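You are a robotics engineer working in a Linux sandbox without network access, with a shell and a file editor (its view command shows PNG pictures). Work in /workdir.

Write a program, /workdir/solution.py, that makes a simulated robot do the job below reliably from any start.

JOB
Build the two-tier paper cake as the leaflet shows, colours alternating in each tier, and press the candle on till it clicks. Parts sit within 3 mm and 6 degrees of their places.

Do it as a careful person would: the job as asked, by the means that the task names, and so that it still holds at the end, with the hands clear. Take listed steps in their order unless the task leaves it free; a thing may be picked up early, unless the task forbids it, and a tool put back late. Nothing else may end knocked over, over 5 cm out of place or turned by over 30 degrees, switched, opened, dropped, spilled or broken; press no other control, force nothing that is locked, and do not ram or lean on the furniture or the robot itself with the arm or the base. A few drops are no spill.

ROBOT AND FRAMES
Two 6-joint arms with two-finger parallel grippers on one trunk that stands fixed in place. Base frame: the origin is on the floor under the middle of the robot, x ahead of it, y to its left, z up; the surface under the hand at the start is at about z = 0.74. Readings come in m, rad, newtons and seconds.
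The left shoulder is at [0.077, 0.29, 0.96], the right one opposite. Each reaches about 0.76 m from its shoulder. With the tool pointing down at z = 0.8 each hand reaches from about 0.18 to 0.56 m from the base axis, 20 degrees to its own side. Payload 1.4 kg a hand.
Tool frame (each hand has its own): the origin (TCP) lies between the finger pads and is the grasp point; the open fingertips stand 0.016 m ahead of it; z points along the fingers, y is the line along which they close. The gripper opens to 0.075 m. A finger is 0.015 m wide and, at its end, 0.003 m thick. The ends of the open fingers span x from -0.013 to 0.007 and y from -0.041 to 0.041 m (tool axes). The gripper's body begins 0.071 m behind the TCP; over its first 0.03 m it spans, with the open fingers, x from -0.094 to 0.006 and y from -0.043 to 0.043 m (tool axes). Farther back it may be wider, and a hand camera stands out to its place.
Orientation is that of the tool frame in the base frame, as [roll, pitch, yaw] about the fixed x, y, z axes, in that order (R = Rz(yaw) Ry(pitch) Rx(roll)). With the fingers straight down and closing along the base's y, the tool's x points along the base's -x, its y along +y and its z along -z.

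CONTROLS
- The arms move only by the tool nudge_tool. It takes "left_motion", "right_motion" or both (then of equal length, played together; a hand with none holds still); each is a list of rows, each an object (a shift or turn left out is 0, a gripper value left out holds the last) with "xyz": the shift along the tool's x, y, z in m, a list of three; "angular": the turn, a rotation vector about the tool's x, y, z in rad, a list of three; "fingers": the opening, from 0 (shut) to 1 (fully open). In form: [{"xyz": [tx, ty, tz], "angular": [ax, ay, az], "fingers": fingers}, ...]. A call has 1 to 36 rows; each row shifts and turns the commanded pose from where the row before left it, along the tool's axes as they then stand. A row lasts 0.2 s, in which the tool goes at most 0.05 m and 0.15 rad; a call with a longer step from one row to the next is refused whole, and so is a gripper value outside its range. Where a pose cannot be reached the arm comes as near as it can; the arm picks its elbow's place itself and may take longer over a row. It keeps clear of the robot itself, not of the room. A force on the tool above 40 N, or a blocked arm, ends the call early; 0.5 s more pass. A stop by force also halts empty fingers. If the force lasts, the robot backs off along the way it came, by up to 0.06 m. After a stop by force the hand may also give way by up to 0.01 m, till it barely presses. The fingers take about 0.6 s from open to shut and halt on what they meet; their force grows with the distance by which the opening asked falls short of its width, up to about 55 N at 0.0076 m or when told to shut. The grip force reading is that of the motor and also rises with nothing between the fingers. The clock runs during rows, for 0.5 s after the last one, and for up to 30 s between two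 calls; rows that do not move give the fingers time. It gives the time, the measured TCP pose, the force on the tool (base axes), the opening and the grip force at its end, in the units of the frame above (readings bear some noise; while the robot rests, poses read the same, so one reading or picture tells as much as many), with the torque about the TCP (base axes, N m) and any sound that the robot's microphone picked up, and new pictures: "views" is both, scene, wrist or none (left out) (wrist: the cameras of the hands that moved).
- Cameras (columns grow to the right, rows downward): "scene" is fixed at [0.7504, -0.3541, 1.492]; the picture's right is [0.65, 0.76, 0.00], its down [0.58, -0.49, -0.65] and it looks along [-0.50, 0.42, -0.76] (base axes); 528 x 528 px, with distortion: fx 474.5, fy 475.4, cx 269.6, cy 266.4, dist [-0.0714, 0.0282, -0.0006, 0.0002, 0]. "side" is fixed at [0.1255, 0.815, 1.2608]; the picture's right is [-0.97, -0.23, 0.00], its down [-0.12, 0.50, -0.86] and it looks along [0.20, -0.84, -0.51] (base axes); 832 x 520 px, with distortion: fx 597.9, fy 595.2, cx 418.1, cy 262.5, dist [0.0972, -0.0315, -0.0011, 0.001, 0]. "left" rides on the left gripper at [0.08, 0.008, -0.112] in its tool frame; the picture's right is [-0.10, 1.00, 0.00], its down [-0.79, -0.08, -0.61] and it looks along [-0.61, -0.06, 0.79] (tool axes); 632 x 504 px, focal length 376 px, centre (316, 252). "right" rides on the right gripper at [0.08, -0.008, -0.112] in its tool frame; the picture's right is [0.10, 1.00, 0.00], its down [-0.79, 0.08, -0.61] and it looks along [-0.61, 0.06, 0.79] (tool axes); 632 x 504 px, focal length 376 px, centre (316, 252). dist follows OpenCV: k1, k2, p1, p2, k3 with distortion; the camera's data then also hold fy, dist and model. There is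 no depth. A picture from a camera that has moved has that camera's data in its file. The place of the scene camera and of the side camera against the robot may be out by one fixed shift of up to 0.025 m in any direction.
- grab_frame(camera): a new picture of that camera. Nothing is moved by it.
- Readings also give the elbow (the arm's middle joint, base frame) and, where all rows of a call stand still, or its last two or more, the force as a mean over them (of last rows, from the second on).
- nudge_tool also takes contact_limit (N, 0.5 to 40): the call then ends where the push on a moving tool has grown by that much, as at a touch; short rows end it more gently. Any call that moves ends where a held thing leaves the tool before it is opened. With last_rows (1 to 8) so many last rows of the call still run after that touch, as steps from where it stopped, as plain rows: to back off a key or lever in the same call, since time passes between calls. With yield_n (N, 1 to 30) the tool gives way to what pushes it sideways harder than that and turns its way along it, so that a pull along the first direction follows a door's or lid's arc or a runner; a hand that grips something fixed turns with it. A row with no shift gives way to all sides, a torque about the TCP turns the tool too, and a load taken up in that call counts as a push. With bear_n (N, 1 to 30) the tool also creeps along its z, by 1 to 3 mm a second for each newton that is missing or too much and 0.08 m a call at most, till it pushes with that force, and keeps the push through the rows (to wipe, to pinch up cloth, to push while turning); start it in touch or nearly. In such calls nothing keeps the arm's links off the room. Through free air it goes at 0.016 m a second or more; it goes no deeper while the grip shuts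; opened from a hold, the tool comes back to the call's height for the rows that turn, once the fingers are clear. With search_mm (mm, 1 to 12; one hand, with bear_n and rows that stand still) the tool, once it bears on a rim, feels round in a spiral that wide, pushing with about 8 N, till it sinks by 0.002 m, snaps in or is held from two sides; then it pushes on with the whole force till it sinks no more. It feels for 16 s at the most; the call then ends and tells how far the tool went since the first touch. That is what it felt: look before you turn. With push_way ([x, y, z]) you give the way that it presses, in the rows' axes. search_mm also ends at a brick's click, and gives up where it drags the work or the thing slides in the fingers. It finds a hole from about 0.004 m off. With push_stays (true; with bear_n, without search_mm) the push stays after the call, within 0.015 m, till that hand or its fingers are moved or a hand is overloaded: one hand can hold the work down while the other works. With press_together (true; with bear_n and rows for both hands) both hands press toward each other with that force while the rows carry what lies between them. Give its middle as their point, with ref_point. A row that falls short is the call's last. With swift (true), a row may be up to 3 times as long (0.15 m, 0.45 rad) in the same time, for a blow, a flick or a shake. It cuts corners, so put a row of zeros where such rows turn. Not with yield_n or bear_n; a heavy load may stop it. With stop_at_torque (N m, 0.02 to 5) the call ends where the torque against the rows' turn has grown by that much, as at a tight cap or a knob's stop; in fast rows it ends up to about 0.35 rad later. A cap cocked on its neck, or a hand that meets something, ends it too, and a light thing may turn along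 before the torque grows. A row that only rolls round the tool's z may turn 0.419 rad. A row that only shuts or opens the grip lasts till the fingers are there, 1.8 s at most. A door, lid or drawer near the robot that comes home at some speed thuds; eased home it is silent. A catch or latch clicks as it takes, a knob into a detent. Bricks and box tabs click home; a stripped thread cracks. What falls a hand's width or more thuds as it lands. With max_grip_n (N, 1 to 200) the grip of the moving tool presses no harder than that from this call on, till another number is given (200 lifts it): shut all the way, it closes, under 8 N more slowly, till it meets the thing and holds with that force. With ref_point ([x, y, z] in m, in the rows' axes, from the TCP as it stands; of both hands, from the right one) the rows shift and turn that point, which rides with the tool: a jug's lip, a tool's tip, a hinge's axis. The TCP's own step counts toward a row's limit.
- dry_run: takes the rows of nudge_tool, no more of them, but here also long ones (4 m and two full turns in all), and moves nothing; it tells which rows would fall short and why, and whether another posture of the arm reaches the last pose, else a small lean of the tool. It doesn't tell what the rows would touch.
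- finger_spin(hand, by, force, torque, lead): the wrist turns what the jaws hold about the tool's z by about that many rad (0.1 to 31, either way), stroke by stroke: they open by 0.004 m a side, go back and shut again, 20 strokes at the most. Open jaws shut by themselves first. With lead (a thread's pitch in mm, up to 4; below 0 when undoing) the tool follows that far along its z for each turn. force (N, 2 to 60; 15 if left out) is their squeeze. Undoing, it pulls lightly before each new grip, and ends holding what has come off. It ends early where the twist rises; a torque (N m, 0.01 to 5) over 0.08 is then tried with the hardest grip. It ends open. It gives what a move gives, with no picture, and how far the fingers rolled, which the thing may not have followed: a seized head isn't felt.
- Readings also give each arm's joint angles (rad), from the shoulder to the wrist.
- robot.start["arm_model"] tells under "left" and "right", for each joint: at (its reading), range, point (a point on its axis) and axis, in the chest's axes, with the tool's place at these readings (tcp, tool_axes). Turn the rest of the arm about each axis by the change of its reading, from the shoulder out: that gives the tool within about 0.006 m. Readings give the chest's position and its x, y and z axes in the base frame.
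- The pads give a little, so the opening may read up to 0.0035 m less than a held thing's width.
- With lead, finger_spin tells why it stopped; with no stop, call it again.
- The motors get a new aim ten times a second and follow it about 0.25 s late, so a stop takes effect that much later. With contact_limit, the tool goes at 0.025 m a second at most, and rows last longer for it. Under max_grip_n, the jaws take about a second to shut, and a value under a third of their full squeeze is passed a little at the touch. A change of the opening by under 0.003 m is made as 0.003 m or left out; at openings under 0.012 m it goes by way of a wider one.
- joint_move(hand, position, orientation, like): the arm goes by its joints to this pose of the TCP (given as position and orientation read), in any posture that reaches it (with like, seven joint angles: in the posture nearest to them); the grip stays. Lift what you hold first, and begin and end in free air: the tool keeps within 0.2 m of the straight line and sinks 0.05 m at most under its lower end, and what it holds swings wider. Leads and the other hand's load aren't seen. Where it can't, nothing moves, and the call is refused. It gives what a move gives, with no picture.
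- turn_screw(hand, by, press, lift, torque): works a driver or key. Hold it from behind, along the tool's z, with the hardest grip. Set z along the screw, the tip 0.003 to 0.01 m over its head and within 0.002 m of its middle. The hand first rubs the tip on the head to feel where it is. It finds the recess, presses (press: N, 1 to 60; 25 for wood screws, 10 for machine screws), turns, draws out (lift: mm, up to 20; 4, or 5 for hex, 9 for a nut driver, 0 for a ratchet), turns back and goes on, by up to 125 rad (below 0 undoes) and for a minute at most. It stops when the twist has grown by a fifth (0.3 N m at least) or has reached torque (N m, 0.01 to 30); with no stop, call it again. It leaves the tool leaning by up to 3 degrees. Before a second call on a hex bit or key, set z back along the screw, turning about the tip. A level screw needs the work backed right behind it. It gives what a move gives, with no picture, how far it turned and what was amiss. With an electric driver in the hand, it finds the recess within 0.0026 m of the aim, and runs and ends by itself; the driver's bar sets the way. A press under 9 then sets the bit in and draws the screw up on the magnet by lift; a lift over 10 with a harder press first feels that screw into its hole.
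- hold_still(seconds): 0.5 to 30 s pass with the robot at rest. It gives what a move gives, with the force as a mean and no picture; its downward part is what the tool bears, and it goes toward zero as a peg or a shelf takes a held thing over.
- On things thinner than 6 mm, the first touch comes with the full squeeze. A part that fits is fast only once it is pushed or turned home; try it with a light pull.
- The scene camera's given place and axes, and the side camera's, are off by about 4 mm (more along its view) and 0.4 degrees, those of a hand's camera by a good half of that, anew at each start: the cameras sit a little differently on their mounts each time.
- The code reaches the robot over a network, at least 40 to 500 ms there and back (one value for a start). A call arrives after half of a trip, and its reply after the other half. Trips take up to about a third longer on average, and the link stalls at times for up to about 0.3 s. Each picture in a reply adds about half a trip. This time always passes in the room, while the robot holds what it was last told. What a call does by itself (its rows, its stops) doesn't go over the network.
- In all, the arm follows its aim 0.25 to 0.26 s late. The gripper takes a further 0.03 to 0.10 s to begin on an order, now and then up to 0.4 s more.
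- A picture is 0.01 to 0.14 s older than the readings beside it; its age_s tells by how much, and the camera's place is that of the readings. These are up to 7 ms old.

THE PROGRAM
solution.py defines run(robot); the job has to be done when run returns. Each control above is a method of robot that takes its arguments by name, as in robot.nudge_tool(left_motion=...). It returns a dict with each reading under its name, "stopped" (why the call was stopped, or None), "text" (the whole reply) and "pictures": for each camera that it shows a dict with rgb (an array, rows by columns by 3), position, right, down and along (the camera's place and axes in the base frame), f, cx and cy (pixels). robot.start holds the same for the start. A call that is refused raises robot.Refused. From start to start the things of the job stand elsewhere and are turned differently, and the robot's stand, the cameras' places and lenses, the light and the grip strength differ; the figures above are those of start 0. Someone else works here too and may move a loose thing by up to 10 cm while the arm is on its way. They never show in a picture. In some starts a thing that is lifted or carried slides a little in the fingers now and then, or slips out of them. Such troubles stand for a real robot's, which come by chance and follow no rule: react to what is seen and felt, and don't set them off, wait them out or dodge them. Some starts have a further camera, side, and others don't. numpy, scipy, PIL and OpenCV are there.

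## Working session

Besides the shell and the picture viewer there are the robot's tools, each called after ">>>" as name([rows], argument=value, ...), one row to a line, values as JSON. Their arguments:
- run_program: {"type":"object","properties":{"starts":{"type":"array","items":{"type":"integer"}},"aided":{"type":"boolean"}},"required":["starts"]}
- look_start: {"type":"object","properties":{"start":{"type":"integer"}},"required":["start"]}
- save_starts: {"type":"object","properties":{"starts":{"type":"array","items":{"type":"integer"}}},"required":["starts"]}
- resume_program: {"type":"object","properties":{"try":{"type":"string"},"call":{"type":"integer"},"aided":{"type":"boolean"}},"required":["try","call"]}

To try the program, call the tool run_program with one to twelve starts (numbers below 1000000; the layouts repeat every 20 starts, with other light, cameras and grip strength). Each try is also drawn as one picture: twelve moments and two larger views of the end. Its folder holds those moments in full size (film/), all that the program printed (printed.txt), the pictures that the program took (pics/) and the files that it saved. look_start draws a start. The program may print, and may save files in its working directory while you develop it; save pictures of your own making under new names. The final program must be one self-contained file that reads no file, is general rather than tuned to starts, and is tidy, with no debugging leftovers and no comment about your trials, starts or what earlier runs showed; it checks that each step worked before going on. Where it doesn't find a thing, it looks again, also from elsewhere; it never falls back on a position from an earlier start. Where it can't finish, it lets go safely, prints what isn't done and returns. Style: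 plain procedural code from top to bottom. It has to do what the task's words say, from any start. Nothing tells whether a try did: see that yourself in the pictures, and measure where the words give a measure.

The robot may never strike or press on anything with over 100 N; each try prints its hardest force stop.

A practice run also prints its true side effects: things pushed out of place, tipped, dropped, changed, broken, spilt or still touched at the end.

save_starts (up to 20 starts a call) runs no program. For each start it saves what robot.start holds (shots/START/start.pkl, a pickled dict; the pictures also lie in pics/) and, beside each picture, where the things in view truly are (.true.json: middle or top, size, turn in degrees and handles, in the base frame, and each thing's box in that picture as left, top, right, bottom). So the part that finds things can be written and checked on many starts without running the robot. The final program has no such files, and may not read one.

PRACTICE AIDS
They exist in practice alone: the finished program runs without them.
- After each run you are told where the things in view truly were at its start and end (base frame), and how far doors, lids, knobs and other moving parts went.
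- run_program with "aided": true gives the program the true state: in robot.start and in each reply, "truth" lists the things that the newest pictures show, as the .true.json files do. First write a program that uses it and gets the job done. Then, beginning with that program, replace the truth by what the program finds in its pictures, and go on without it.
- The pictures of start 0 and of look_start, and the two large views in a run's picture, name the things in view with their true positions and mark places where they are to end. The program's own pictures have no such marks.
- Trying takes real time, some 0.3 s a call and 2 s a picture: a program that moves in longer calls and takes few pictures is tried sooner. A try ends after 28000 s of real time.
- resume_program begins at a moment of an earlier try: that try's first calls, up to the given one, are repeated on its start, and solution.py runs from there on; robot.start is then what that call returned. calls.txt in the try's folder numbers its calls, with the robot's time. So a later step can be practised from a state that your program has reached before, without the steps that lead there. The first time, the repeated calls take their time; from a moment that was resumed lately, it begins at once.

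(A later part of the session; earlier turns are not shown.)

```bash
cd /workdir && cat src/p5*.py src/p6*.py
```

```text
# ---------------------------------------------------------------- moving

POINTING_DOWN = np.diag([-1.0, 1.0, -1.0])
PARKED = {"left": (250, 440, 960), "right": (250, -360, 960)}
FULL_GAP = 75.0
# The front edge (x, z) of the slab on which the arms stand, and of the box round it that the robot keeps out of.
SLAB, KEEP_OUT = np.array([160.0, 865.0]), np.array([145.0, 880.0])


def tool_pose(place, yaw=0.0, lean=0.0):
    """The fingers point down, leaning away from the camera's side."""
    return frame(place, rotation(yaw * UP) @ rotation((0, -lean, 0)) @ POINTING_DOWN)


def within_range(hand, joints):
    limits = state[hand]["range"]
    return np.clip(joints, limits[:, 0] + 0.04, limits[:, 1] - 0.04)


def anchor(hand):
    """Give the arm a known aim at the place where it stands."""
    arm, robot = state[hand], state["robot"]
    arm["command"] = chain(arm, within_range(hand, joints_now(hand)) + arm["lead"])[0]
    try:
        state["reply"] = robot.joint_move(
            hand=hand, position=(arm["command"][:3, 3] / 1000).tolist(),
            orientation=Rotation.from_matrix(arm["command"][:3, :3]).as_euler("xyz").tolist())
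    except robot.Refused:
        arm["command"] = read_pose(state["reply"], hand)


def rows_to(command, goal, reach=48.0, swing=0.145):
    """Rows of nudge_tool from one aim to another, rounded as the robot takes them, and the aim that they end at."""
    start, step, rows = command, inv(command) @ goal, []
    count = int(max(norm(step[:3, 3]) / reach, norm(rotation_vector(step)) / swing)) + 1
    for i in range(count):
        step = inv(command) @ between(start, goal, (i + 1) / count)
        shift, turn = step[:3, 3].round(1), rotation_vector(step).round(4)
        rows.append({"xyz": (shift / 1000).tolist(), "angular": turn.tolist()})
        command = command @ frame(shift, turn)
    return rows, command


def drive(hand, aims, gap=None, **options):
    """Play joint aims, a row for each. False if the call was cut short; an error if the held part is gone."""
    arm, rows, held = state[hand], [], held_by(hand)
    for joints in aims:
        more, arm["command"] = rows_to(arm["command"], chain(arm, joints)[0])
        rows += more
    if gap is not None:
        rows[0]["fingers"] = min(gap / FULL_GAP, 1.0)
    for first in range(0, len(rows), 36):
        reply = state["reply"] = state["robot"].nudge_tool(**{hand + "_motion": rows[first:first + 36]}, **options)
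        state["clicked"] |= "snap" in reply["text"] or "click" in reply["text"]
        short = reply["stopped"] or "out of reach" in reply["text"]
        if short:
            anchor(hand)
        if held and gap_now(hand) < 0.6 * MODELS[held["kind"]]["width"]:
            raise RuntimeError(f"the {held['kind']} part slipped out of the fingers")
        if short:
            return False
    return True


def follow(hand, path, gap=None, free=True):
    """Lead the joints along a path, each aimed ahead by its friction, which moves in free air refine."""
    arm, aims, last = state[hand], [], joints_now(hand)
    for joints in path:
        way, last = np.clip((joints - last) / 0.001, -1, 1), joints
        aims.append(joints + arm["lead"] + friction_at(arm, joints) * way)
    done = drive(hand, aims + 2 * aims[-1:] + [last + arm["lead"]], gap)
    if done and free:
        lag = np.clip(last - joints_now(hand), -0.012, 0.012) * (abs(way) == 1)
        arm["lead"] = np.clip(arm["lead"] + 0.25 * lag, LEAD - 0.6 * FRICTION, LEAD + 0.6 * FRICTION)
        arm["friction"] = np.clip(arm["friction"] + 0.15 * lag * way, 0.6 * FRICTION, 1.4 * FRICTION)
    return done


def straight_path(hand, start, goal, step):
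    count = int(max(norm(goal[:3, 3] - start[:3, 3]) / step, norm(rotation_vector(inv(start) @ goal)) / 0.08)) + 1
    return [within_range(hand, joints_for(state[hand], between(start, goal, (i + 1) / count))[0]) for i in range(count)]


def glide(hand, goal, step=8.0, gap=None, free=True):
    return follow(hand, straight_path(hand, tool_now(hand), goal, step), gap, free)


def lift(hand, height):
    glide(hand, shifted(tool_now(hand), height * UP), 10)


def settle(hand, goal, point=NONE, level=0.6, upward=1.2):
    """Push the joints through their friction until a point of the tool is where goal has it."""
    arm, push = state[hand], np.zeros(6)
    for _ in range(7):
        joints = joints_now(hand)
        tool, twists = true_tool(arm, joints)
        miss = carried(goal, point) - carried(tool, point)
        turn = rotation_vector(goal @ inv(tool))
        error = within_range(hand, joints_for(arm, goal)[0]) - joints
        if abs(miss[2]) < upward and norm(turn) < 0.014 and norm(miss[:2]) < 2.5:
            if norm(miss[:2]) < level:
                return True
            slopes = (twists[:3] - skew(carried(tool, point)) @ twists[3:])[:2, 3:5]
            error = np.r_[0, 0, 0, np.linalg.solve(slopes.T @ slopes + 900 * np.eye(2), slopes.T @ miss[:2]), 0]
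        error[abs(error) < 0.001] = 0
        again = push * error > 0
        push = np.where(again, push + np.sign(error) * np.maximum(abs(error), 0.15 * FRICTION),
                        0.7 * friction_at(arm, joints) * np.sign(error))
        push = np.clip(push, -2.2 * FRICTION, 2.2 * FRICTION)
        rest = joints + arm["lead"] + error
        if not drive(hand, 3 * [rest + push] + [rest]):
            break
    return False


def press(hand, goal, point, forces):
    """Aim for goal and beyond, so that the soft joints push a point of the tool straight down with each force."""
    arm = state[hand]
    joints = within_range(hand, joints_for(arm, goal)[0])
    twists = true_tool(arm, joints)[1][:, :6]
    lifts = twists[2] - skew(carried(goal, point))[2] @ twists[3:]
    return drive(hand, [joints + arm["lead"] - lifts * force / STIFFNESS for force in forces])


def look(hand):
    return study(hand, state["robot"].grab_frame(camera=hand)["pictures"][hand])


def look_holding(hand):
    follow_held(look(hand), held_by(hand))


def set_fingers(hand, gap, **options):
    return drive(hand, 6 * [model_joints(state[hand], state[hand]["command"])[0]], gap, **options)


def held_by(hand):
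    return next((part for part in state["parts"] if part["hand"] == hand), None)


def obstacles(hand, skip=None):
    """Upright cylinders round all that is in the way of a hand: x, y, top and radius."""
    rows = [(0, 0, TRAY_HEIGHT - 6, 2000)] + [(*state[side]["points"][0, :2], 1020, 48) for side in HANDS]
    rows += [(*PARKED[side][:2], 1020, 90) for side in HANDS if hand not in (side, None)]
    for part in known_parts():
        if part is not skip and not part["hand"]:
            for x, radius, top in MODELS[part["kind"]]["bulk"]:
                rows.append((*carried(part["pose"], (x, 0, top)), radius))
    return np.array(rows)


def clearance(points, cylinders):
    """How far points stay from the cylinders and from the robot's own slab."""
    aside = norm(points[:, None, :2] - cylinders[:, :2], axis=2) - cylinders[:, 3]
    return min(np.maximum(aside, points[:, None, 2] - cylinders[:, 2]).min(), (points[:, ::2] - SLAB).max(1).min())


def passes(hand, path):
    """Ask the robot whether its arm would stay clear of its own body along a path of joints."""
    arm, rows, command, last = state[hand], [], state[hand]["command"], joints_now(hand)
    for joints in path:
        for step in np.linspace(last, joints, int(abs(joints - last).max() / 0.8) + 2)[1:]:
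            more, command = rows_to(command, chain(arm, step)[0], 1000, 3)
            rows += more
        last = joints
    try:
        return "meet" not in state["robot"].dry_run(**{hand + "_motion": rows})["text"]
    except state["robot"].Refused:
        return False


def route(hand, goal, points, bulge):
    """Joints that lead up, across and down to goal, as low as all that stands between allows."""
    arm, start, cylinders = state[hand], tool_now(hand), obstacles(hand)
    for height in max(start[2, 3], goal[2, 3]) + np.arange(0, 200, 10):
        tops = [shifted(pose, (bulge * (pose[0, 3] < 320), 0, height - pose[2, 3])) for pose in (start, goal)]
        a, b = (within_range(hand, joints_for(arm, pose)[0]) for pose in tops)
        count = int(max(norm(tops[0] - tops[1]) / 24, abs(b - a).max() / 0.085)) + 2
        across = [a + (b - a) * share for share in (1 - np.cos(np.linspace(0, np.pi, count + 1)[1:])) / 2]
        if all(clearance(carried(true_tool(arm, joints)[0], points), cylinders) > 16 for joints in across):
            break
    corners = [shifted(pose, (height - pose[2, 3]) * UP) for pose in (start, goal)]
    legs = [(start, corners[0]), (corners[0], tops[0]), (tops[1], corners[1]), (corners[1], goal)]
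    paths = [straight_path(hand, *leg, 15) if norm(leg[0] - leg[1]) > 1 else [] for leg in legs]
    return paths[0] + paths[1] + across + paths[2] + paths[3]


def travel(hand, goal, gap=None):
    """Go to goal over all obstacles, swinging wide where the robot's own body is in the way."""
    held, points = held_by(hand), gripper_points(gap or gap_now(hand))
    if held:
        points = np.vstack([points, carried(held["pose"], MODELS[held["kind"]]["edges"][::2, :3])])
    for bulge in (0, 40, 90):
        path = route(hand, goal, points, bulge)
        inner = [joints for joints in path[3:-2] if chain(state[hand], joints)[0][0, 3] < 320]
        if not inner or passes(hand, path[3:-2:len(path) // 20 + 1]):
            break
    return follow(hand, path, gap)


def park(hand):
    travel(hand, tool_pose(PARKED[hand]))


def nearer_hand(place):
    return "left" if place[1] > -20 else "right"


def use(hand):
    """Take the other hand out of the way."""
    if state["working"] not in (hand, None):
        park(state["working"])
    state["working"] = hand


# ---------------------------------------------------------------- choosing grasps

LEANS = DEGREE * np.array([-33, -26, -18, -9, 0, 9, 18, 26, 33, 39, 45])
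SPINS = DEGREE * np.arange(0, 360, 15)
OPEN_BY = 16.0
# Balls round the hand, as the robot keeps them from its slab: place in the tool frame and radius.
HAND_BALLS = np.array([(0, 0, -25, 48), (-30, 0, -100, 85)])


def grasp_of(model, spin, lean):
    """The tool in the frame of a part, its pads on the upright cylinder by which that is held."""
    turn = tool_pose(NONE, spin, lean)[:3, :3]
    pad, tips = turn @ (0.5, 0, 9), np.array([(6.8, 0, 15.8), (-5.8, 0, 15.8)]) @ turn[2]
    return frame(model["grip"] - (pad[0], pad[1], tips.min()), turn)


def hover_of(tool, rise):
    """The tool drawn back to where its camera sees what lies at the grasp."""
    return shifted(tool, np.r_[-min(rise, 50) * tool[:2, 2], rise])


def toward_leaflet(points):
    """How far points reach beyond the tray's far rim, behind which the leaflet leans back."""
    a, b = sorted(cv2.boxPoints(cv2.minAreaRect(state["tray"])), key=lambda corner: -corner[0])[:2]
    outward = np.array([abs(b[1] - a[1]), (a[0] - b[0]) * np.sign(b[1] - a[1])]) / norm(b - a)
    return ((points[:, :2] - a) @ outward - 0.5 * (points[:, 2] - TRAY_HEIGHT)).max()


def tool_cost(arm, tool, rise, points, cylinders):
    """How awkward it is to have the tool, with these points on it, at a pose and by rise above it."""
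    high, short = joints_for(arm, shifted(tool, rise * UP))
    if short > 0 or high[2] < LEAST_ELBOW or joint_room(arm, high) < 0.07:
        return np.inf
    low = joints_for(arm, tool)[0]
    room, clear = min(joint_room(arm, high), joint_room(arm, low)), clearance(carried(tool, points), cylinders)
    if room < 0.07 or clear < 4:
        return np.inf
    balls = carried(tool, HAND_BALLS[:, :3])[:, ::2]
    from_slab = (norm(np.maximum(balls - KEEP_OUT, 0), axis=1) - HAND_BALLS[:, 3]).min()
    blind = carried(tool, arm["mount"][:3, 3])[0] < SLAB[0]
    tight = np.maximum([1 - room / 0.35, 1 - (high[2] - LEAST_ELBOW) / 0.4, (low[2] - 2.35) / 0.2, 2 - clear / 5,
                        1 - from_slab / 15, toward_leaflet(carried(tool, points)) / 20 - 0.5], 0)
    return (np.arccos(min(-tool[2, 2], 1)) / 0.6) ** 2 + tight @ tight + 0.02 * abs(high[5]) + 0.4 * blind


def grasp_costs(hand, part, pose, rise):
    """For each lean and spin, how awkward it is to hold the part at pose and by rise above it."""
    arm, model = state[hand], MODELS[part["kind"]]
    if norm((carried(pose, model["grip"]) - arm["points"][0])[:2]) > 700:
        return np.full((len(LEANS), len(SPINS)), np.inf)
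    points, cylinders = gripper_points(model["width"] + OPEN_BY), obstacles(hand, part)
    cylinders = cylinders[norm(cylinders[:, :2] - pose[:2, 3], axis=1) - cylinders[:, 3] < 260]
    return np.array([[tool_cost(arm, pose @ grasp_of(model, spin, lean), rise, points, cylinders) for spin in SPINS]
                     for lean in LEANS])


def turned(part, pose, steps):
    """The pose turned about the part's grip by so many spins."""
    grip = MODELS[part["kind"]]["grip"]
    return pose @ frame(grip, steps * SPINS[1] * UP) @ frame(-grip)


def best_way(hand, part, there, goal, here, seat=None):
    """The cheapest single grasp, given its costs there at the part and here at goal. A round part may turn."""
    turns = range(len(SPINS) if MODELS[part["kind"]]["round"] else 1)
    costs = np.array([there + np.roll(here, -steps, 1) for steps in turns])
    steps, row, column = np.unravel_index(costs.argmin(), costs.shape)
    goal = turned(part, goal, steps)
    return {"cost": costs.min() + 0.3 * (hand != state["working"]), "hand": hand, "part": part, "seat": seat,
            "source": part["pose"], "goal": goal, "spin": SPINS[column],
            "grasp": grasp_of(MODELS[part["kind"]], SPINS[column], LEANS[row]),
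            "ends": [(part["pose"], there, row, column), (goal, here, row, (column + steps) % len(SPINS))]}


def cheapest(ways):
    return min(ways, key=lambda way: way["cost"])


def allowed(way):
    """Ask the robot about both ends of a carry that lie near it, and strike out a grasp that it refuses."""
    hand = way["hand"]
    for pose, costs, row, column in way["ends"]:
        tool = pose @ way["grasp"]
        if tool[0, 3] < 330:
            use(hand)
            poses = [shifted(start, (110 * (start[0, 3] < 330), 0, 60)) for start in (tool_now(hand), tool)]
            poses += [shifted(tool, shift) for shift in ((-4, 0, 70), (-6, 0, 35), (-6, 0, -4))]
            if not passes(hand, [within_range(hand, joints_for(state[hand], pose)[0]) for pose in poses]):
                costs[max(row - 1, 0):row + 2, (column + np.arange(-1, 2)) % len(SPINS)] += 0.3
                costs[row, column] = np.inf
                return False
    return True


def free_spots(part):
    """A few places on the tray, handy for both arms, with room for the part whichever way it is turned."""
    model, cylinders, tray = MODELS[part["kind"]], obstacles(None, part)[1:], state["tray"]
    radius = norm(model["edges"][:, :2] - model["middle"][:2], axis=1).max()
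    shoulders = np.array([state[hand]["points"][0, :2] for hand in HANDS])
    spots = [np.array([x, y, TRAY_HEIGHT]) for x in range(260, 660, 10) for y in range(-350, 480, 10)
             if cv2.pointPolygonTest(tray, (x, y), True) > radius + 2]
    chosen = []
    for spot in sorted(spots, key=lambda place: abs(norm(place[:2] - shoulders, axis=1) - 370).max()):
        if clearance(spot[None], cylinders) > radius + 6 and all(norm(spot - other) > 70 for other in chosen):
            chosen.append(spot)
    return chosen[:3]


def rests_of(part, spins):
    """Poses in which the part could stand for a while, turned by each of the spins."""
    model = MODELS[part["kind"]]
    return [frame(spot, (heading(pose_of(part)) + spin) * UP) @ frame((-model["middle"][0], 0, model.get("stub", 0)))
            for spot in free_spots(part) for spin in spins]


def stopovers(part):
    """Such poses, each with the costs of the grasps there."""
    rests = rests_of(part, SPINS[::24 if MODELS[part["kind"]]["round"] else 3])
    return [(rest, {hand: grasp_costs(hand, part, rest, 50) for hand in HANDS}) for rest in rests]


def rest_for(way):
    """Where to set down a part that found no seat: where it came from, unless that suits its hold too badly."""
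    hand, part = way["hand"], way["part"]
    points, cylinders = gripper_points(MODELS[part["kind"]]["width"] + OPEN_BY), obstacles(hand)
    rests = [way["source"]] * (not part["fell"]) + rests_of(part, SPINS) or [way["source"]]
    costs = [tool_cost(state[hand], rest @ inv(part["pose"]), 30, points, cylinders) + (rest is not way["source"])
             for rest in rests]
    return rests[np.argmin(costs)]


def askew(part):
    """Whether a part may not stand level on the tray's floor: it has fallen, or it is off the tray."""
    return part["fell"] or cv2.pointPolygonTest(state["tray"], middle_of(part)[:2], True) < 0


def relay(part, there, rest, costs, goal, here):
    """The best way to set a part down at rest, counting what it costs to take it on from there."""
    way = cheapest(best_way(hand, part, there[hand], rest, costs[hand]) for hand in HANDS)
    onward = cheapest(best_way(hand, part, costs[hand], goal, here[hand]) for hand in HANDS)
    return {**way, "cost": way["cost"] + onward["cost"] + 2}


def way_in_place(part, higher=0.0):
    """A grasp, if there is one, on a part that is only to be slid or turned where it stands."""
    pose = part["pose"]
    costs = {hand: grasp_costs(hand, part, shifted(pose, higher * UP), 50) + part["failed"][hand] for hand in HANDS}
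    for _ in range(30):
        way = cheapest(best_way(hand, part, costs[hand], pose, costs[hand], part["seat"]) for hand in HANDS)
        way["grasp"] = shifted(way["grasp"], higher * UP)
        if way["cost"] < np.inf and allowed(way):
            return way
    return None


def way_out(part):
    """A short carry, by the very edge of the fingers, for a part whose grip is too near the slab for more."""
    spin = -heading(part["pose"])
    grasp = shifted(grasp_of(MODELS[part["kind"]], spin, -26 * DEGREE), 7 * rotation(spin * UP)[:, 0])
    return {"hand": nearer_hand(middle_of(part)), "part": part, "seat": None, "source": part["pose"],
            "goal": part["pose"], "spin": spin, "grasp": grasp}


def plan(parts, seats):
    """The next carry of one of these like parts: to a seat or, if it needs a better grasp first, to a free spot."""
    kind, stops = parts[0]["kind"], {}
    model, goals = MODELS[kind], [seat_pose(kind, seat) for seat in seats]
    there = [{hand: grasp_costs(hand, part, part["pose"], 50) + part["failed"][hand] for hand in HANDS}
             for part in parts]
    here = [{hand: grasp_costs(hand, parts[0], goal @ frame((0.6 * model["aside"], 0, 0)), model["rise"])
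             for hand in HANDS} for goal in goals]
    for _ in range(150):
        direct = [[cheapest(best_way(hand, part, costs[hand], goal, here[j][hand], seats[j]) for hand in HANDS)
                   for j, goal in enumerate(goals)] for part, costs in zip(parts, there)]
        table = np.array([[min(way["cost"], 12) for way in row] for row in direct])
        pairs = list(zip(*linear_sum_assignment(table)))
        ways = [{**direct[i][j], "cost": direct[i][j]["cost"] + 4 * askew(parts[i])} for i, j in pairs]
        if cheapest(ways)["cost"] > 3.5:
            for i, j in pairs:
                stops[i] = stops.get(i) or stopovers(parts[i])
                ways += [relay(parts[i], there[i], rest, costs, goals[j], here[j]) for rest, costs in stops[i]]
        way = cheapest(ways)
        if way["cost"] == np.inf:
            break
        if allowed(way):
            return way
    return next((way_out(part) for part in parts if carried(part["pose"], model["grip"])[0] < SLAB[0] + 30), None)
```

```bash
cd /workdir && cat src/p1*.py src/p2*.py src/p3*.py
```

```text
"""Build the two-tier paper cake and press the candle on.

The hand cameras fit outline models of the parts. One Kalman filter holds the poses of the
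parts together with the errors of both arms, so every picture also calibrates the arm.
Lengths are in millimetres and angles in radians.
"""
import cv2
import numpy as np
from numpy.linalg import inv, norm
from scipy.optimize import linear_sum_assignment
from scipy.spatial.transform import Rotation

HANDS = ("left", "right")
UP = np.array([0.0, 0.0, 1.0])
NONE = np.zeros(3)
DEGREE = np.pi / 180
TRAY_HEIGHT = 745.0

state = {}


# ---------------------------------------------------------------- frames

def rotation(vector):
    return cv2.Rodrigues(np.array(vector, float))[0]


def rotation_vector(matrix):
    return Rotation.from_matrix(matrix[:3, :3]).as_rotvec()


def frame(place=NONE, turn=NONE):
    pose = np.eye(4)
    pose[:3, :3] = rotation(turn) if np.ndim(turn) == 1 else turn
    pose[:3, 3] = place
    return pose


def shifted(pose, shift):
    return frame(shift) @ pose


def carried(pose, points):
    return np.asarray(points) @ pose[:3, :3].T + pose[:3, 3]


def skew(v):
    return np.array([[0, -v[2], v[1]], [v[2], 0, -v[0]], [-v[1], v[0], 0]])


def adjoint(pose):
    """Map a small shift and turn in the axes of pose to a twist about the base origin."""
    matrix = np.zeros((6, 6))
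    matrix[:3, :3] = matrix[3:, 3:] = pose[:3, :3]
    matrix[:3, 3:] = skew(pose[:3, 3]) @ pose[:3, :3]
    return matrix


def angle_about(axis, a, b):
    return np.arctan2(axis @ skew(a) @ b, a @ b - (a @ axis) * (b @ axis))


def wrapped(angle):
    return (angle + np.pi) % (2 * np.pi) - np.pi


def heading(pose):
    return np.arctan2(pose[1, 0], pose[0, 0])


def tilt(pose):
    return np.arccos(np.clip(pose[2, 2], -1, 1))


def between(a, b, share):
    turn = rotation_vector(a[:3, :3].T @ b[:3, :3])
    return frame(a[:3, 3] + share * (b[:3, 3] - a[:3, 3]), a[:3, :3] @ rotation(share * turn))


# ---------------------------------------------------------------- models of the parts

# log(R/G), log(B/G) and log(G) against the tray's teal, then the spread of each
COLOURS = {
    "any": (0.00, 0.00, 0.00, 9.0, 9.0, 9.0),
    "teal": (0.00, 0.00, -0.10, 0.06, 0.06, 0.6),
    "gold": (0.45, -0.77, -0.35, 0.10, 0.14, 0.8),
    "paper": (0.23, -0.05, 0.05, 0.09, 0.11, 0.6),
    "tube": (0.23, -0.08, -0.30, 0.10, 0.14, 0.7),
    "wood": (0.40, -0.35, -0.40, 0.13, 0.18, 0.8),
    "blue": (-0.25, 0.37, -0.65, 0.16, 0.11, 0.8),
    "wax": (-0.03, 0.22, -0.45, 0.22, 0.13, 0.8),
    "flame": (0.70, -1.10, -0.45, 0.14, 0.30, 0.8),
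    "finger": (0.22, -0.05, -1.60, 0.16, 0.16, 0.6),
    "pink": (0.61, 0.13, -0.25, 0.12, 0.07, 0.7),
    "pink rose": (1.30, 0.28, -1.60, 0.30, 0.16, 0.8),
    "brown": (0.55, -0.20, -0.95, 0.09, 0.08, 0.6),
    "brown rose": (0.30, -0.18, -0.40, 0.10, 0.09, 0.7),
    "yellow": (0.37, -0.90, -0.05, 0.08, 0.16, 0.65),
    "yellow rose": (0.85, -0.69, -0.90, 0.18, 0.20, 0.7),
    "white": (0.24, -0.03, 0.05, 0.07, 0.06, 0.6),
    "white rose": (0.76, 0.20, -0.90, 0.18, 0.10, 0.7),
}
COLOUR_TABLE = np.array(list(COLOURS.values()), np.float32)
COLOUR = {name: index for index, name in enumerate(COLOURS)}


def line(a, b, count, inward, facing, colour):
    """Outline samples: point, tangent, way into the coloured face, face normal, colour."""
    a, b = np.array(a, float), np.array(b, float)
    return [np.r_[a + (i + 0.5) / count * (b - a), (b - a) / norm(b - a), inward, facing, COLOUR[colour]]
            for i in range(count)]


def spokes(count, half=np.pi):
    angles = ((np.arange(count) + 0.5) / count * 2 - 1) * half
    return np.c_[np.cos(angles), np.sin(angles), np.zeros(count)]


def circle(radius, z, count, inward, facing, colour, x=0.0, half=np.pi):
    """As line; inward is (radial, upward) and facing is radial."""
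    return [np.r_[radius * out + (x, 0, z), skew(UP) @ out, inward[0] * out + inward[1] * UP,
                  facing * out, COLOUR[colour]] for out in spokes(count, half)]


def patch(radii, z, count, colour, x=0.0, half=np.pi, sign=1):
    """Samples of a level face: point and colour; a negative colour must be absent there."""
    return [np.r_[radius * out + (x, 0, z), sign * COLOUR[colour]]
            for radius in radii for out in spokes(count, half)]


def prism(corners, low, high):
    """A convex solid as planes: outward normal and offset."""
    corners = np.array(corners, float)[:, :2]
    sides = np.roll(corners, -1, 0) - corners
    normals = np.c_[sides[:, 1], -sides[:, 0]] / norm(sides, axis=1)[:, None]
    walls = np.c_[normals, np.zeros(len(corners)), (normals * corners).sum(1)]
    return np.vstack([walls, (0, 0, 1, high), (0, 0, -1, -low)])


def cylinder(radius, low, high, x=0.0, count=12):
    return prism(radius * spokes(count) + (x, 0, 0), low, high)


def wedge_model(colour, tip, corner, radius, height, rose_x):
    rose, rose_top = colour + " rose", height + 13.7
    bend = ((radius - corner[0]) ** 2 + corner[1] ** 2) / (2 * (radius - corner[0]))
    half, count = np.arcsin(corner[1] / bend), round(radius / 4.3)
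    edges = circle(bend, height, count, (-1, 0), 0, colour, radius - bend, half)
    edges += line((tip[0], -tip[1], height), (*tip, height), 3, (1, 0, 0), NONE, colour)
    edges += circle(9.3, height, 16, (0, 1), 1, rose, rose_x)
    faces = patch([3], rose_top, 4, rose, rose_x) + patch([6.5], rose_top, 8, rose, rose_x)
    faces += patch([radius + 5], height, 5, colour, half=0.35, sign=-1)
    for side in (-1, 1):
        a, b = np.array([tip[0], side * tip[1], 0]), np.array([corner[0], side * corner[1], 0])
        out = side * skew(UP) @ (b - a) / norm(b - a)
        top = height * UP
        edges += line(a + top, b + top, count, -out, NONE, colour) + line(a, b, count, UP, out, "any")
        for foot in (a, b):
            edges += line(foot, foot + top, 6, (0.6 * radius, 0, 0) - foot, NONE, "any")
        for share in np.linspace(0.1, 0.92, 8):
            point = a + share * (b - a) + top
            faces += [np.r_[point - 3.5 * out, COLOUR[colour]], np.r_[point + 4 * out, -COLOUR[colour]]]
    outline = np.vstack([(*tip, 0), (tip[0], -tip[1], 0),
                         bend * spokes(5, half * 1.25) + (radius - bend, 0, 0)])
    return {"edges": np.array(edges), "faces": np.array(faces), "round": False,
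            "posts": [(rose_x, 9.3, height + 2, rose_top - 2, 3, rose)],
            "solids": [prism(outline, 0, height), cylinder(9, height, rose_top, rose_x)],
            "bulk": np.array([(rose_x, 9, rose_top), (0.67 * radius, 1.15 * corner[1], height - 4),
                              (0.33 * radius, 18, height - 4)]),
            "middle": np.array([(tip[0] + radius) / 2, 0, height / 2]), "size": radius * 0.53,
            "grip": np.array([rose_x, 0, height + 2.5]), "width": 18.0, "height": height,
            "aside": radius / (4 if colour in ("brown", "white") else 8), "rise": 60.0}


def plate_model(radius, floor, rim, hub, hub_top):
    inner, outer, rim_top = rim
    count = round(radius * 1.25)
    edges = circle(radius, 0, count, (0, 1), 1, "any")
    edges += circle(outer, rim_top, count, (-1, 0), 0, "paper") + circle(inner, rim_top, count, (1, 0), 0, "paper")
    edges += circle(inner, floor, count, (-1, 0), -1, "gold")
    edges += circle(hub, hub_top, 20, (-1, 0), 0, "paper") + circle(hub, floor, 20, (1, 0), 1, "gold")
    faces = patch([inner * 0.6, inner - 7], floor, 20, "gold") + patch([hub - 3.5], hub_top, 6, "paper")
    faces += patch([radius + 8], 0, 20, "gold", sign=-1)
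    return {"edges": np.array(edges), "faces": np.array(faces), "round": True,
            "posts": [(0, hub, floor, hub_top, 10, "tube")],
            "solids": [cylinder(hub, floor, hub_top), cylinder(radius - 0.5, 0, floor - 0.5, count=24)],
            "bulk": np.array([(0, radius, rim_top), (0, hub, hub_top)]),
            "middle": np.array([0, 0, floor]), "size": radius, "floor": floor, "rim": rim_top, "hub": hub_top}


def drum_model():
    model = plate_model(96.6, 12.1, (86.7, 90.4, 18.9), 12.5, 52.3)
    model["posts"] += [(0, 4, 52.3, 103, 12, "wood"), (0, 4, 104, 113, 6, "wood")]
    model["solids"].append(cylinder(4, 52.3, 118))
    return {**model, "bulk": np.vstack([model["bulk"], (0, 4, 118)])}


def board_model():
    model = plate_model(56.2, 3.0, (52.4, 55.8, 8.9), 10.55, 50.6)
    model["edges"] = np.vstack([model["edges"], circle(4.4, 50.6, 12, (1, 0), 0, "paper")])
    return {**model, "grip": np.array([0, 0, 32.0]), "width": 21.1, "aside": 0.0, "rise": 78.0, "hover": 14.0,
            "stub": 8.0}


def candle_model():
    edges = circle(11, 0, 20, (0, 1), 1, "any") + circle(11, 3.85, 20, (-1, 0), -1, "gold")
    edges += circle(7.4, 3.85, 16, (0, 1), 1, "blue") + circle(7.4, 45.1, 16, (-1, 0), 0, "blue")
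    edges += circle(7.5, 15, 14, (0, -1), 1, "blue") + circle(7.5, 37.5, 14, (0, 1), 1, "blue")
    faces = sum((patch([4], z, 4, "wax") for z in (10, 18, 26, 34)), []) + patch([4], 41, 6, "blue")
    faces += patch([1], 58, 3, "flame") + patch([14], 4, 8, "blue", sign=-1)
    return {"edges": np.array(edges), "faces": np.array(faces), "round": True,
            "posts": [(0, 7.4, 3.85, 45.1, 16, "wax"), (0, 4.1, 53, 58, 3, "flame")],
            "solids": [cylinder(7.4, 3.85, 45.1), cylinder(4, 45.1, 67), cylinder(11, 0, 3.85)],
            "bulk": np.array([(0, 11, 67)]),
            "middle": np.array([0, 0, 25.0]), "size": 14.0, "grip": np.array([0, 0, 7.0]), "width": 14.8,
            "aside": 0.0, "rise": 42.0, "hover": 28.0}


def finger_model(side):
    inward = np.array([0, -side, 0])
    edges = line((6.8, side * 2.7, 15.8), (6.8, side * 7.5, -11.2), 12, inward, NONE, "finger")
    edges += line((6.8, side * 7.5, -11.2), (6.8, side * 19, -38.7), 11, inward, NONE, "finger")
    edges += line((6.8, 0, 15.8), (6.8, side * 2.7, 15.8), 2, -UP, NONE, "finger")
    edges += line((6.8, 0, 15.8), (-5.8, 0, 15.8), 5, -inward, NONE, "finger")
    edges += line((-5.8, 0, 15.8), (-40.1, side * 1.5, -24.2), 16, -inward, NONE, "finger")
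    return {"edges": np.array(edges), "posts": [], "middle": NONE}


def gripper_solids(gap):
    """The fingers and the body of the gripper, in the tool frame."""
    solids = [np.array([(1, 0, 0, 7), (-1, 0, 0, 94), (0, 1, 0, 48), (0, -1, 0, 48), (0, 0, 1, -58), (0, 0, -1, 200)])]
    for side in (-1, 1):
        for thick, slope, low, high in ((5.6, 0.18, -11.5, 16), (2.8, 0.42, -60, -11.5)):
            planes = np.array([(1, 0, 0, 7), (-1, 0, 0.95, 22), (0, 0, 1, high), (0, 0, -1, -low),
                               (0, -side, 0, -gap / 2), (0, side, slope, gap / 2 + thick)])
            solids.append(planes / norm(planes[:, :3], axis=1)[:, None])
    return solids


def gripper_points(gap):
    """Points all over the fingers, the gripper's body and the camera, in the tool frame."""
    points = [(x, y, z) for x in np.linspace(-94, 7, 11) for y in np.linspace(-48, 48, 11) for z in (-71, -105)]
    points += [(x, y, z) for x in np.linspace(15, 110, 10) for y in np.linspace(-32, 32, 7)
               for z in (-112 + 0.7 * max(min(x, 95) - 70, 0), -135)]
    for z in np.linspace(16, -68, 11):
        thick = max(5.6 - 0.18 * z, 2.8 - 0.42 * z)
        points += [(x, side * (gap / 2 + y), z) for x in np.linspace(0.95 * z - 22, 7, int(3 + (16 - z) / 9))
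                   for y in (0, thick / 2, thick) for side in (-1, 1)]
    return np.array(points)


MODELS = {"drum": drum_model(), "board": board_model(), "candle": candle_model(),
          "finger+": finger_model(1), "finger-": finger_model(-1)}
LARGE, SMALL = ("pink", "brown"), ("yellow", "white")
MODELS.update({name: wedge_model(name, (12.2, 5.07), (78.55, 32.59), 85, 39.7, 68.9) for name in LARGE})
MODELS.update({name: wedge_model(name, (11.6, 6.06), (45.27, 25.47), 52, 31.7, 36.3) for name in SMALL})
KIT = ["drum"] + 4 * ["pink"] + 4 * ["brown"] + ["board"] + 3 * ["yellow"] + 3 * ["white"] + ["candle"]


# ---------------------------------------------------------------- arms

# The errors of an arm, as the filter holds them.
OFFSET, SAG, STAND, PLAY, MOUNT = slice(0, 6), slice(6, 12), slice(12, 18), slice(18, 24), slice(24, 30)
ERROR_SPREAD = np.r_[[0.035] * 6, 0, 2e-5, 3e-5, 8e-5, 8e-5, 0, [20] * 3, [0.012] * 3,
                     [0.6] * 3, [0.0035] * 3, [1.5] * 3, [0.003] * 3]
ARM_SIZE = len(ERROR_SPREAD)
JOINTS = [0, 1, 3, 4, 5, 6]
LEAST_BEND, LEAST_ELBOW = 0.25, 0.56
# A joint starts to turn when its aim is FRICTION away from the middle of its dead band, which lies at LEAD.
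FRICTION = np.array([0.008, 0.019, 0.015, 0.015, 0.013, 0.016])
LEAD = np.array([0, -0.004, -0.001, -0.002, 0, 0])
STIFFNESS = 1000 * np.array([72, 72, 72, 24, 10, 10])


def read_pose(reply, hand):
    turn = Rotation.from_euler("xyz", reply[hand + "_orientation"]).as_matrix()
    return frame(1000 * np.array(reply[hand + "_position"]), turn)


def camera_pose(picture):
    axes = np.transpose([picture["right"], picture["down"], picture["along"]])
    return frame(1000 * np.array(picture["position"]), Rotation.from_matrix(axes).as_matrix())


def load_arm(start, hand):
    model, chest = start["arm_model"][hand], np.array(start["chest position"])
    axes = np.array(model["axis"])[JOINTS]
    axes /= norm(axes, axis=1)[:, None]
    points = 1000 * (np.array(model["point"])[JOINTS] + chest)
    tool = Rotation.from_matrix(np.transpose(model["tool_axes"])).as_matrix()
    first = HANDS.index(hand) * ARM_SIZE
    return {"at": np.array(model["at"])[JOINTS], "range": np.array(model["range"])[JOINTS],
            "axes": axes, "points": points, "tool": frame(1000 * (model["tcp"] + chest), tool),
            "wrist": points[5] + axes[5] * (axes[5] @ (points[4] - points[5])),
            "mount": inv(read_pose(start, hand)) @ camera_pose(start["pictures"][hand]),
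            "errors": np.zeros(ARM_SIZE), "columns": slice(first, first + ARM_SIZE),
            "command": read_pose(start, hand), "lead": LEAD.copy(), "friction": FRICTION.copy(),
            "tints": np.zeros((0, 3), np.float32)}


def chain(arm, joints):
    """The tool's pose by the arm model, and the twist of each joint."""
    pose, twists = np.eye(4), np.zeros((6, 6))
    for i, (axis, point) in enumerate(zip(arm["axes"], arm["points"])):
        twists[3:, i] = pose[:3, :3] @ axis
        twists[:3, i] = skew(carried(pose, point)) @ twists[3:, i]
        turn = rotation(axis * (joints[i] - arm["at"][i]))
        pose = pose @ frame(point - turn @ point, turn)
    return pose @ arm["tool"], twists


def model_joints(arm, tool, bend=0.02):
    """Invert chain. A pose beyond reach is drawn in till the elbow has this bend; also give by how much."""
    (swing, pitch, _, _, yaw, roll), points = arm["axes"], arm["points"]
    motion = tool @ inv(arm["tool"])
    wrist = carried(motion, arm["wrist"]) - points[0]
    base = angle_about(swing, arm["wrist"] - points[0], wrist)
    back = rotation(-base * swing)
    turn = back @ motion[:3, :3]
    total = angle_about(pitch, skew(pitch) @ roll, skew(pitch) @ turn @ roll)
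    turn = rotation(-total * pitch) @ turn
    fifth = angle_about(yaw, roll, turn @ roll)
    sixth = angle_about(roll, yaw, rotation(-fifth * yaw) @ turn @ yaw)
    upper, fore = points[2] - points[1], points[3] - points[2]
    span = points[0] + back @ wrist + rotation(total * pitch) @ (points[3] - arm["wrist"]) - points[1]
    squares, product = upper @ upper + fore @ fore, 2 * norm(upper) * norm(fore)
    room = np.sqrt(max(squares + product * np.cos(bend) - span[2] ** 2, 1.0))
    short = max(norm(span[:2]) - room, 0.0)
    span[:2] *= 1 - short / norm(span[:2])
    elbow = np.arccos(np.clip((span @ span - squares) / product, -1, 1)) - angle_about(pitch, upper, fore)
    shoulder = angle_about(pitch, upper + rotation(elbow * pitch) @ fore, span)
    joints = arm["at"] + (base, shoulder, elbow, total - shoulder - elbow, fifth, sixth)
    return wrapped(joints), short


def levers(arm, joints):
    """How fast each joint lifts the gripper's weight."""
    pose, twists = chain(arm, joints)
    return twists[2] - skew(carried(pose, (-40, 0, -100)))[2] @ twists[3:]


def friction_at(arm, joints):
    """The shoulder's friction grows with its load."""
    return arm["friction"] * (1, 0.37 + abs(levers(arm, joints)[1]) / 475, 1, 1, 1, 1)


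def corrections(arm):
    errors, shoulder = arm["errors"], frame(arm["points"][0])
    return shoulder @ frame(*errors[STAND].reshape(2, 3)) @ inv(shoulder), frame(*errors[PLAY].reshape(2, 3))


def true_tool(arm, joints):
    """The tool's true pose at these readings, and its twist for each error of the arm."""
    lever, (stand, play) = levers(arm, joints), corrections(arm)
    pose, twists = chain(arm, joints + arm["errors"][OFFSET] + arm["errors"][SAG] * lever)
    pose, twists = stand @ pose @ play, adjoint(stand) @ twists
    return pose, np.hstack([twists, twists * lever, adjoint(frame(arm["points"][0])), adjoint(pose), np.zeros((6, 6))])


def joints_for(arm, tool):
    """Invert true_tool; also give how far the pose lies beyond reach."""
    stand, play = corrections(arm)
    joints, short = model_joints(arm, inv(stand) @ tool @ inv(play), LEAST_BEND)
    joints = joints - arm["errors"][OFFSET]
    return joints - arm["errors"][SAG] * levers(arm, joints), short


def joint_room(arm, joints):
    return min((joints - arm["range"][:, 0]).min(), (arm["range"][:, 1] - joints).min())


def joints_now(hand):
    return model_joints(state[hand], read_pose(state["reply"], hand))[0]


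def tool_now(hand):
    return true_tool(state[hand], joints_now(hand))[0]


def gap_now(hand):
    return 1000 * state["reply"][hand + "_finger_gap"]
```

```bash
cd /workdir && cat dev/mk.sh dev/e.sh dev/lib.py dev/ed.py; cat tmp/q.py; wc -l dev/wrap.py; ls runs/035_start246 | grep -v '^v0' | head -20
```

```text
#!/bin/bash
# mk.sh [extra file]: development build of solution.py
cd /workdir; cat src/p*.py $1 dev/wrap.py > solution.py; python3 -m py_compile solution.py
python3 /workdir/dev/ev.py "$@" | sed 's/tilt 0//g; s/leant 0//; s/stop \[\]//; s/reach \[\]//; s/heard \[[^]]*\]//; s/nopick \[\]//; s/slip \[\]//; s/turn \[\]//; s/unseat 0//; s/  */ /g' | cut -c1-240
import pickle,time,json,glob,sys,os
exec(compile(''.join(open(f).read() for f in sorted(glob.glob('/workdir/src/p*.py'))),'/workdir/tmp/all.py','exec'))
open('/workdir/tmp/all.py','w').write(''.join(open(f).read() for f in sorted(glob.glob('/workdir/src/p*.py'))))
exec(open('/workdir/dev/show.py').read())
_tray_tint=tray_tint
def tray_tint(arm,tint): return _tray_tint(arm,tint) if 'tints' in arm else (arm['teal'][:3]/arm['teal'][3]).astype(np.float32)
def sub(f,a,b,n=1):
    import glob
    f=glob.glob('/workdir/src/p%d*.py'%f)[0] if isinstance(f,int) else f
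    s=open(f).read();assert s.count(a)>=1,(f,a);open(f,'w').write(s.replace(a,b) if n==0 else s.replace(a,b,n))
def fun(f,name,new):
    "replace a whole top-level function"
    import glob,re
    f=glob.glob('/workdir/src/p%d*.py'%f)[0];s=open(f).read();i=s.index('def %s('%name);m=re.search(r'\n\n\n(?=\S)',s[i:]);j=i+m.start() if m else len(s.rstrip())
    open(f,'w').write(s[:i]+new.strip('\n')+s[j:] if new else s[:i]+s[j+3:])
exec(open('/workdir/dev/lib.py').read())
np.set_printoptions(precision=1,suppress=True,linewidth=200)
d='/workdir/runs/035_start246';S=pickle.load(open(d+'/states.pkl','rb'));L=pickle.load(open(d+'/log.pkl','rb'))
n=269
state.clear();state.update(pickle.loads(S[n]));h=L[n][1]['camera'];p=held_by(h)
pic=dict(L[n][2]['pictures'][h]);pic['rgb']=cv2.imdecode(pic['rgb'],1)
def idx(part): return [q is part for q in state['parts']].index(True)
_a=align
def align(v,p):
    c=v['camera'].copy();u=unsure_of(v,p);_a(v,p);j=norm((v['camera']-c)[:3,3])
    if j>0: print('align',idx(p),u[:2],'jump',j)
_f=fit_outlines
def fit_outlines(v,ps):
    c=v['camera'].copy();_f(v,ps);print('fit jump %.1f'%norm((v['camera']-c)[:3,3]),[(idx(p),round(p['match'],2),p['shown']) for p in ps if p.get('match') and 'columns' in p])
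study(h,pic)
76 dev/wrap.py
calls.txt
film
film.png
log.pkl
pics
printed.txt
solution.py
states.pkl
trace.txt
```

```bash
cd /workdir && cat dev/wrap.py; cat dev/m.py
```

```text
# ---- development wrapper
import pickle,time,json,glob,sys,os,traceback
exec(open('/workdir/dev/show.py').read())
np.set_printoptions(precision=2,suppress=True,linewidth=200)
LOG=[];TRACE=open('trace.txt','w')
def P(*a,loud=False):
    t='%4d %6.1f '%(state['robot'].n,state['reply'].get('time_s',0))+' '.join(map(str,a));print(t,file=TRACE,flush=True)
    if loud: print(t[:160])
class Spy:
    def __init__(s,robot): s.r=robot;s.start=robot.start;s.Refused=robot.Refused;s.n=0;s.states={};LOG.append(('start',{},s.pack(robot.start)))
    def pack(s,r): return {**r,'pictures':{k:{**p,'rgb':cv2.imencode('.png',p['rgb'])[1]} for k,p in (r.get('pictures') or {}).items()}}
    def __getattr__(s,name):
        def call(**kw):
            r=getattr(s.r,name)(**kw);s.n+=1;LOG.append((name,kw,s.pack(r)))
            extra=[l for l in r['text'].split('\n') if l and not l.startswith(('left_','right_','time_s','chest','left joints','right joints'))]
            if name=='dry_run':
                if 'short' in r['text']: P('dry',r['text'][-150:].replace('\n',' '))
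            elif (extra and name!='grab_frame') or r.get('stopped'): P('!!',name,r.get('stopped'),extra)
            return r
        return call
def plain(): return pickle.dumps({k:v for k,v in state.items() if k!='robot'})
_study=study
def study(hand,picture):
    n=state['robot'].n;state['robot'].states[n]=plain()
    v=_study(hand,picture)
    cv2.imwrite('v%04d.jpg'%n,draw(v,picture['rgb']),[1,85]);held=held_by(hand)
    P('look',hand,matches(),'' if not held else 'held %s %s'%(held['pose'][:3,3].round(1),np.degrees(rotation_vector(held['pose'])).round(1)))
    return v
def miss_of(hand,goal,point=NONE):
    t=tool_now(hand);return np.r_[carried(t,point)-carried(goal,point),np.degrees(rotation_vector(t@inv(goal)))].round(1)
def idx(part): return [q is part for q in state['parts']].index(True)
_glide=glide
def glide(hand,goal,*a,**k):
    ok=_glide(hand,goal,*a,**k);P('glide z%.0f'%goal[2,3],miss_of(hand,goal),'F',state['reply'][hand+'_wrist_force'],'gap %.1f'%gap_now(hand));return ok
_travel=travel
def travel(hand,goal,*a,**k):
    ok=_travel(hand,goal,*a,**k);P('travel',hand,goal[:3,3].round(0),miss_of(hand,goal),'q',joints_now(hand));return ok
_settle=settle
def settle(hand,goal,point=NONE,*a,**k):
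    n=state['robot'].n;ok=_settle(hand,goal,point,*a,**k);P('settle',ok,state['robot'].n-n,miss_of(hand,goal,point));return ok
_plan=plan
def plan(*a):
    state['robot'].states['plan%d'%state['robot'].n]=plain()
    t=time.process_time();w=_plan(*a)
    P('PLAN',None if not w else '%s %s#%d seat %s lean %.0f spin %.0f cost %.2f'%(w['hand'],w['part']['kind'],idx(w['part']),w['seat'],np.degrees(np.arcsin(w['grasp'][2,0])),w['spin']/DEGREE,w.get('cost',-1)),'cpu %.1f'%(time.process_time()-t));return w
_pick_up=pick_up
def pick_up(way):
    ok=_pick_up(way);P('PICK',ok,'gap %.1f'%gap_now(way['hand']),state['reply'][way['hand']+'_grasp_force']);return ok
def seated_line():
    o=[(idx(p),*offset_of(p,seat_pose(p['kind'],p['seat'],True))) for p in seated()]
    P('SEATED',' '.join('%d:%.1f/%.1f'%(i,norm(s),t/DEGREE) for i,s,t in o),'misfits',[idx(p) for p in seated() if misfit(p)>1])
_carry=carry
def carry(way):
    _carry(way);seated_line()
_inspect=inspect
def inspect(tier,limit):
    P('INSPECT');n=len(seated());_inspect(tier,limit);seated_line()
    if len(seated())<n: P('UNSEATED')
_run=run
def run(robot):
    spy=Spy(robot);t=time.process_time()
    try: _run(spy)
    except Exception: P(traceback.format_exc());print(traceback.format_exc()[-300:])
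    print('calls',spy.n,'cpu %.0f'%(time.process_time()-t));spy.states['end']=plain()
    pickle.dump(LOG,open('log.pkl','wb'));pickle.dump(spy.states,open('states.pkl','wb'))
_outer_rise=outer_rise
def outer_rise(part,goal):
    r=_outer_rise(part,goal);P('RISE %s %.1f'%(part['kind'],r),offset_of(part,goal)[0].round(1));return r
_turn_board=turn_board
def turn_board(h):
    P('TURN %.1f'%(twist_of_tiers()/DEGREE));_turn_board(h);P('TURNED %.1f'%(twist_of_tiers()/DEGREE))
_trim=trim
def trim(way):
    seated_line();P('TRIM',idx(way['part']),way['hand'],*[np.round(v,2) for v in offset_of(way['part'],seat_pose(way['part']['kind'],way['seat'],True))]);_trim(way)
import sys,cv2,numpy as np,glob
# m.py run n1 n2 ... : montage of overlays
r=sys.argv[1];ims=[]
for n in sys.argv[2:]:
    im=cv2.imread(f'/workdir/runs/{r}/v{int(n):04d}.jpg')[:800,130:1134]
    im=cv2.resize(im,None,fx=.66,fy=.66,interpolation=cv2.INTER_AREA);cv2.putText(im,n,(5,20),0,.7,(0,0,255),2);ims.append(im)
c=2 if len(ims)<5 else 3
while len(ims)%c: ims.append(ims[0]*0)
cv2.imwrite('/workdir/tmp/m.png',np.vstack([np.hstack(ims[i:i+c]) for i in range(0,len(ims),c)]))
```

```bash
cd /workdir && awk '$1>=255 && $1<=285' runs/035_start246/trace.txt | cut -c1-230; echo; awk '$1>=340 && $1<=356' runs/035_start246/trace.txt | cut -c1-230
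```

```text
 256  466.8 glide z862 [-0.4 -0.1  0.1  0.1  0.3 -0. ] F [1.9, -0.6, 0.0] gap 31.7
 257  466.8 look left 0:0.81 1:0.86 2:0.79 3:0.81 4:0.80 6:0.77 7:0.70 8:0.81 9:0.81 12:0.68 16:0.75 
 257  466.8 SEATED 1:0.4/0.1 2:0.7/0.6 3:1.4/0.2 4:0.8/0.2 6:1.0/0.1 7:0.8/0.4 8:1.4/0.0 misfits []
 257  466.8 PLAN left brown#5 seat 315 lean -9 spin 75 cost 0.58 cpu 0.5
 258  473.0 travel left [436. 288. 853.] [ 0.5 -0.3  2.1  0.4 -0.   0.3] q [ 0.07  0.48  1.7   0.9   1.41 -1.71]
 259  473.0 look left 0:0.66 3:0.85 5:0.67 8:0.72 
 260  475.9 glide z821 [ 0.9  0.8  0.5 -0.1 -0.1  0.2] F [-0.2, 0.1, -0.1] gap 34.8
 261  475.9 look left 0:0.69 3:0.84 5:0.64 
 261  475.9 settle True 0 [ 0.7  1.   0.4 -0.   0.   0.1]
 262  478.0 glide z803 [-0.3  0.4  0.1 -0.   0.1 -0. ] F [1.3, 0.0, -0.1] gap 34.8
 263  478.0 look left 0:0.68 5:0.61 
 263  478.0 settle True 0 [-0.6  0.6 -0.2 -0.   0.1  0. ]
 265  481.2 look left 0:0.65 held [25.5 66.7 55.2] [ 105.  -136.9   -8.2]
 266  483.6 glide z823 [-1.   0.  -2.   0.1  0.4  0. ] F [1.4, -0.3, -0.6] gap 18.6
 266  483.6 PICK True gap 18.6 14.0
 268  495.0 travel left [497.  45. 876.] [ 3.6 -1.3  2.9 -0.3 -0.7 -0.1] q [0.51 1.01 0.7  1.24 1.68 1.08]
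 269  495.0 look left 0:0.09? 2:0.09 3:0.04? 4:0.42? 6:0.73 8:0.09 held [25.8 67.5 54.8] [ 104.6 -137.    -7.7]
 271  506.2 travel left [434. 281. 863.] [-2.2 -1.1 -1.4  0.   0.3  0.2] q [ 0.09  0.46  1.7   0.93  1.41 -1.7 ]
 272  506.2 look left 0:0.63 3:0.85? 4:0.72 6:0.54 8:0.68 held [25.8 67.5 54.9] [ 104.6 -137.    -7.7]
 273  509.3 glide z813 [-1.1 -0.1 -2.  -0.1  0.3  0. ] F [-1.0, 0.1, -0.9] gap 18.6
 274  509.3 look left 0:0.68 held [25.8 67.5 54.9] [ 104.6 -137.    -7.7]
 275  511.7 glide z802 [ 0.1 -0.3  1.  -0.   0.1  0.1] F [1.0, -1.2, 1.1] gap 18.6
 277  515.8 glide z849 [-0.2 -0.2  0.6 -0.1 -0.4 -0. ] F [-1.3, 0.1, -0.8] gap 31.5
 278  515.8 look left 0:0.67 3:0.85 5:0.68 8:0.75 
 278  515.8 SEATED 1:2.0/1.9 2:2.3/2.4 3:0.4/1.9 4:2.2/2.0 6:15.4/5.8 7:2.2/2.2 8:2.1/1.9 misfits [6]
 278  515.8 INSPECT
 279  523.8 travel left [427. 100. 907.] [-0.4  0.  -0.8  0.3  0.3 -0.1] q [0.43 0.82 0.97 1.35 1.51 0.55]
 280  523.8 look left 0:0.71 1:0.86 2:0.78 3:0.77 4:0.76 5:0.78 6:0.17? 7:0.77 8:0.72 9:0.82 11:0.70 12:0.76 16:0.69 
 281  528.6 travel left [363. 153. 885.] [-1.3 -0.4  0.5  0.2  0.2  0.4] q [ 0.42  0.08  2.11  0.47  1.43 -0.23]
 282  528.6 look left 0:0.77 1:0.78 2:0.80 3:0.78 4:0.80 5:0.85 6:0.16? 7:0.70 8:0.65 9:0.77 11:0.73 13:0.75 14:0.80 16:0.74 
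 283  534.3 travel left [364.  61. 885.] [-0.2 -0.6  0.2 -0.2  0.1 -0.3] q [0.73 0.34 1.78 0.77 1.91 1.21]
 284  534.3 look left 0:0.72 1:0.81 2:0.69 3:0.85 4:0.82 5:0.75 6:0.42? 7:0.66 8:0.73 12:0.69 16:0.78 
 285  541.0 travel left [407. 136. 903.] [-1.2  0.7  0.3  0.1  0.2  0.1] q [ 0.48  0.47  1.53  0.98  1.49 -0.6 ]

 340  640.0 glide z821 [-0.   0.5  0.2  0.3 -0.1  0.1] F [-1.2, -0.2, -0.1] gap 34.6
 341  640.0 look left 0:0.70 3:0.84 5:0.63 
 341  640.0 settle True 0 [ 0.1  1.   0.4  0.4 -0.2  0. ]
 342  642.1 glide z803 [ 1.   0.1  0.1  0.1 -0.   0. ] F [-1.5, -0.3, 0.7] gap 34.6
 343  642.1 look left 0:0.69 5:0.57 
 343  642.1 settle True 0 [ 0.8  0.2 -0.   0.1 -0.   0. ]
 345  645.4 look left 0:0.66 held [25.4 66.6 55.6] [ 105.2 -137.    -8.2]
 346  647.8 glide z824 [-0.5 -0.1 -0.7  0.1  0.5  0. ] F [2.3, 0.1, 0.0] gap 18.6
 346  647.8 PICK True gap 18.6 12.4
 348  659.2 travel left [497.  45. 876.] [-2.   1.1 -6.5  0.4  1.1 -0.4] q [0.51 1.03 0.7  1.26 1.68 1.08]
 349  659.2 look left 0:0.12? 1:0.02 2:0.08 3:0.05? 4:0.08? 6:0.71 7:0.13 8:0.18 held [25.4 67.6 55.2] [ 105.1 -136.8   -7.7]
 351  671.5 travel left [434. 280. 863.] [-1.8 -0.7 -1.9  0.   0.1  0.2] q [ 0.09  0.46  1.7   0.93  1.41 -1.69]
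 352  671.5 look left 0:0.62 3:0.86? 4:0.71 6:0.54 8:0.72 held [25.4 67.6 55.2] [ 105.  -136.8   -7.7]
 353  674.4 glide z813 [ 0.   0.  -0.9  0.   0.2  0. ] F [0.4, 0.5, -1.3] gap 18.6
 354  674.4 look left 0:0.59 held [25.4 67.6 55.2] [ 105.  -136.8   -7.7]
 355  676.6 glide z802 [ 0.5 -0.   0.8 -0.  -0.1  0.1] F [0.2, 0.2, 0.7] gap 18.6
```

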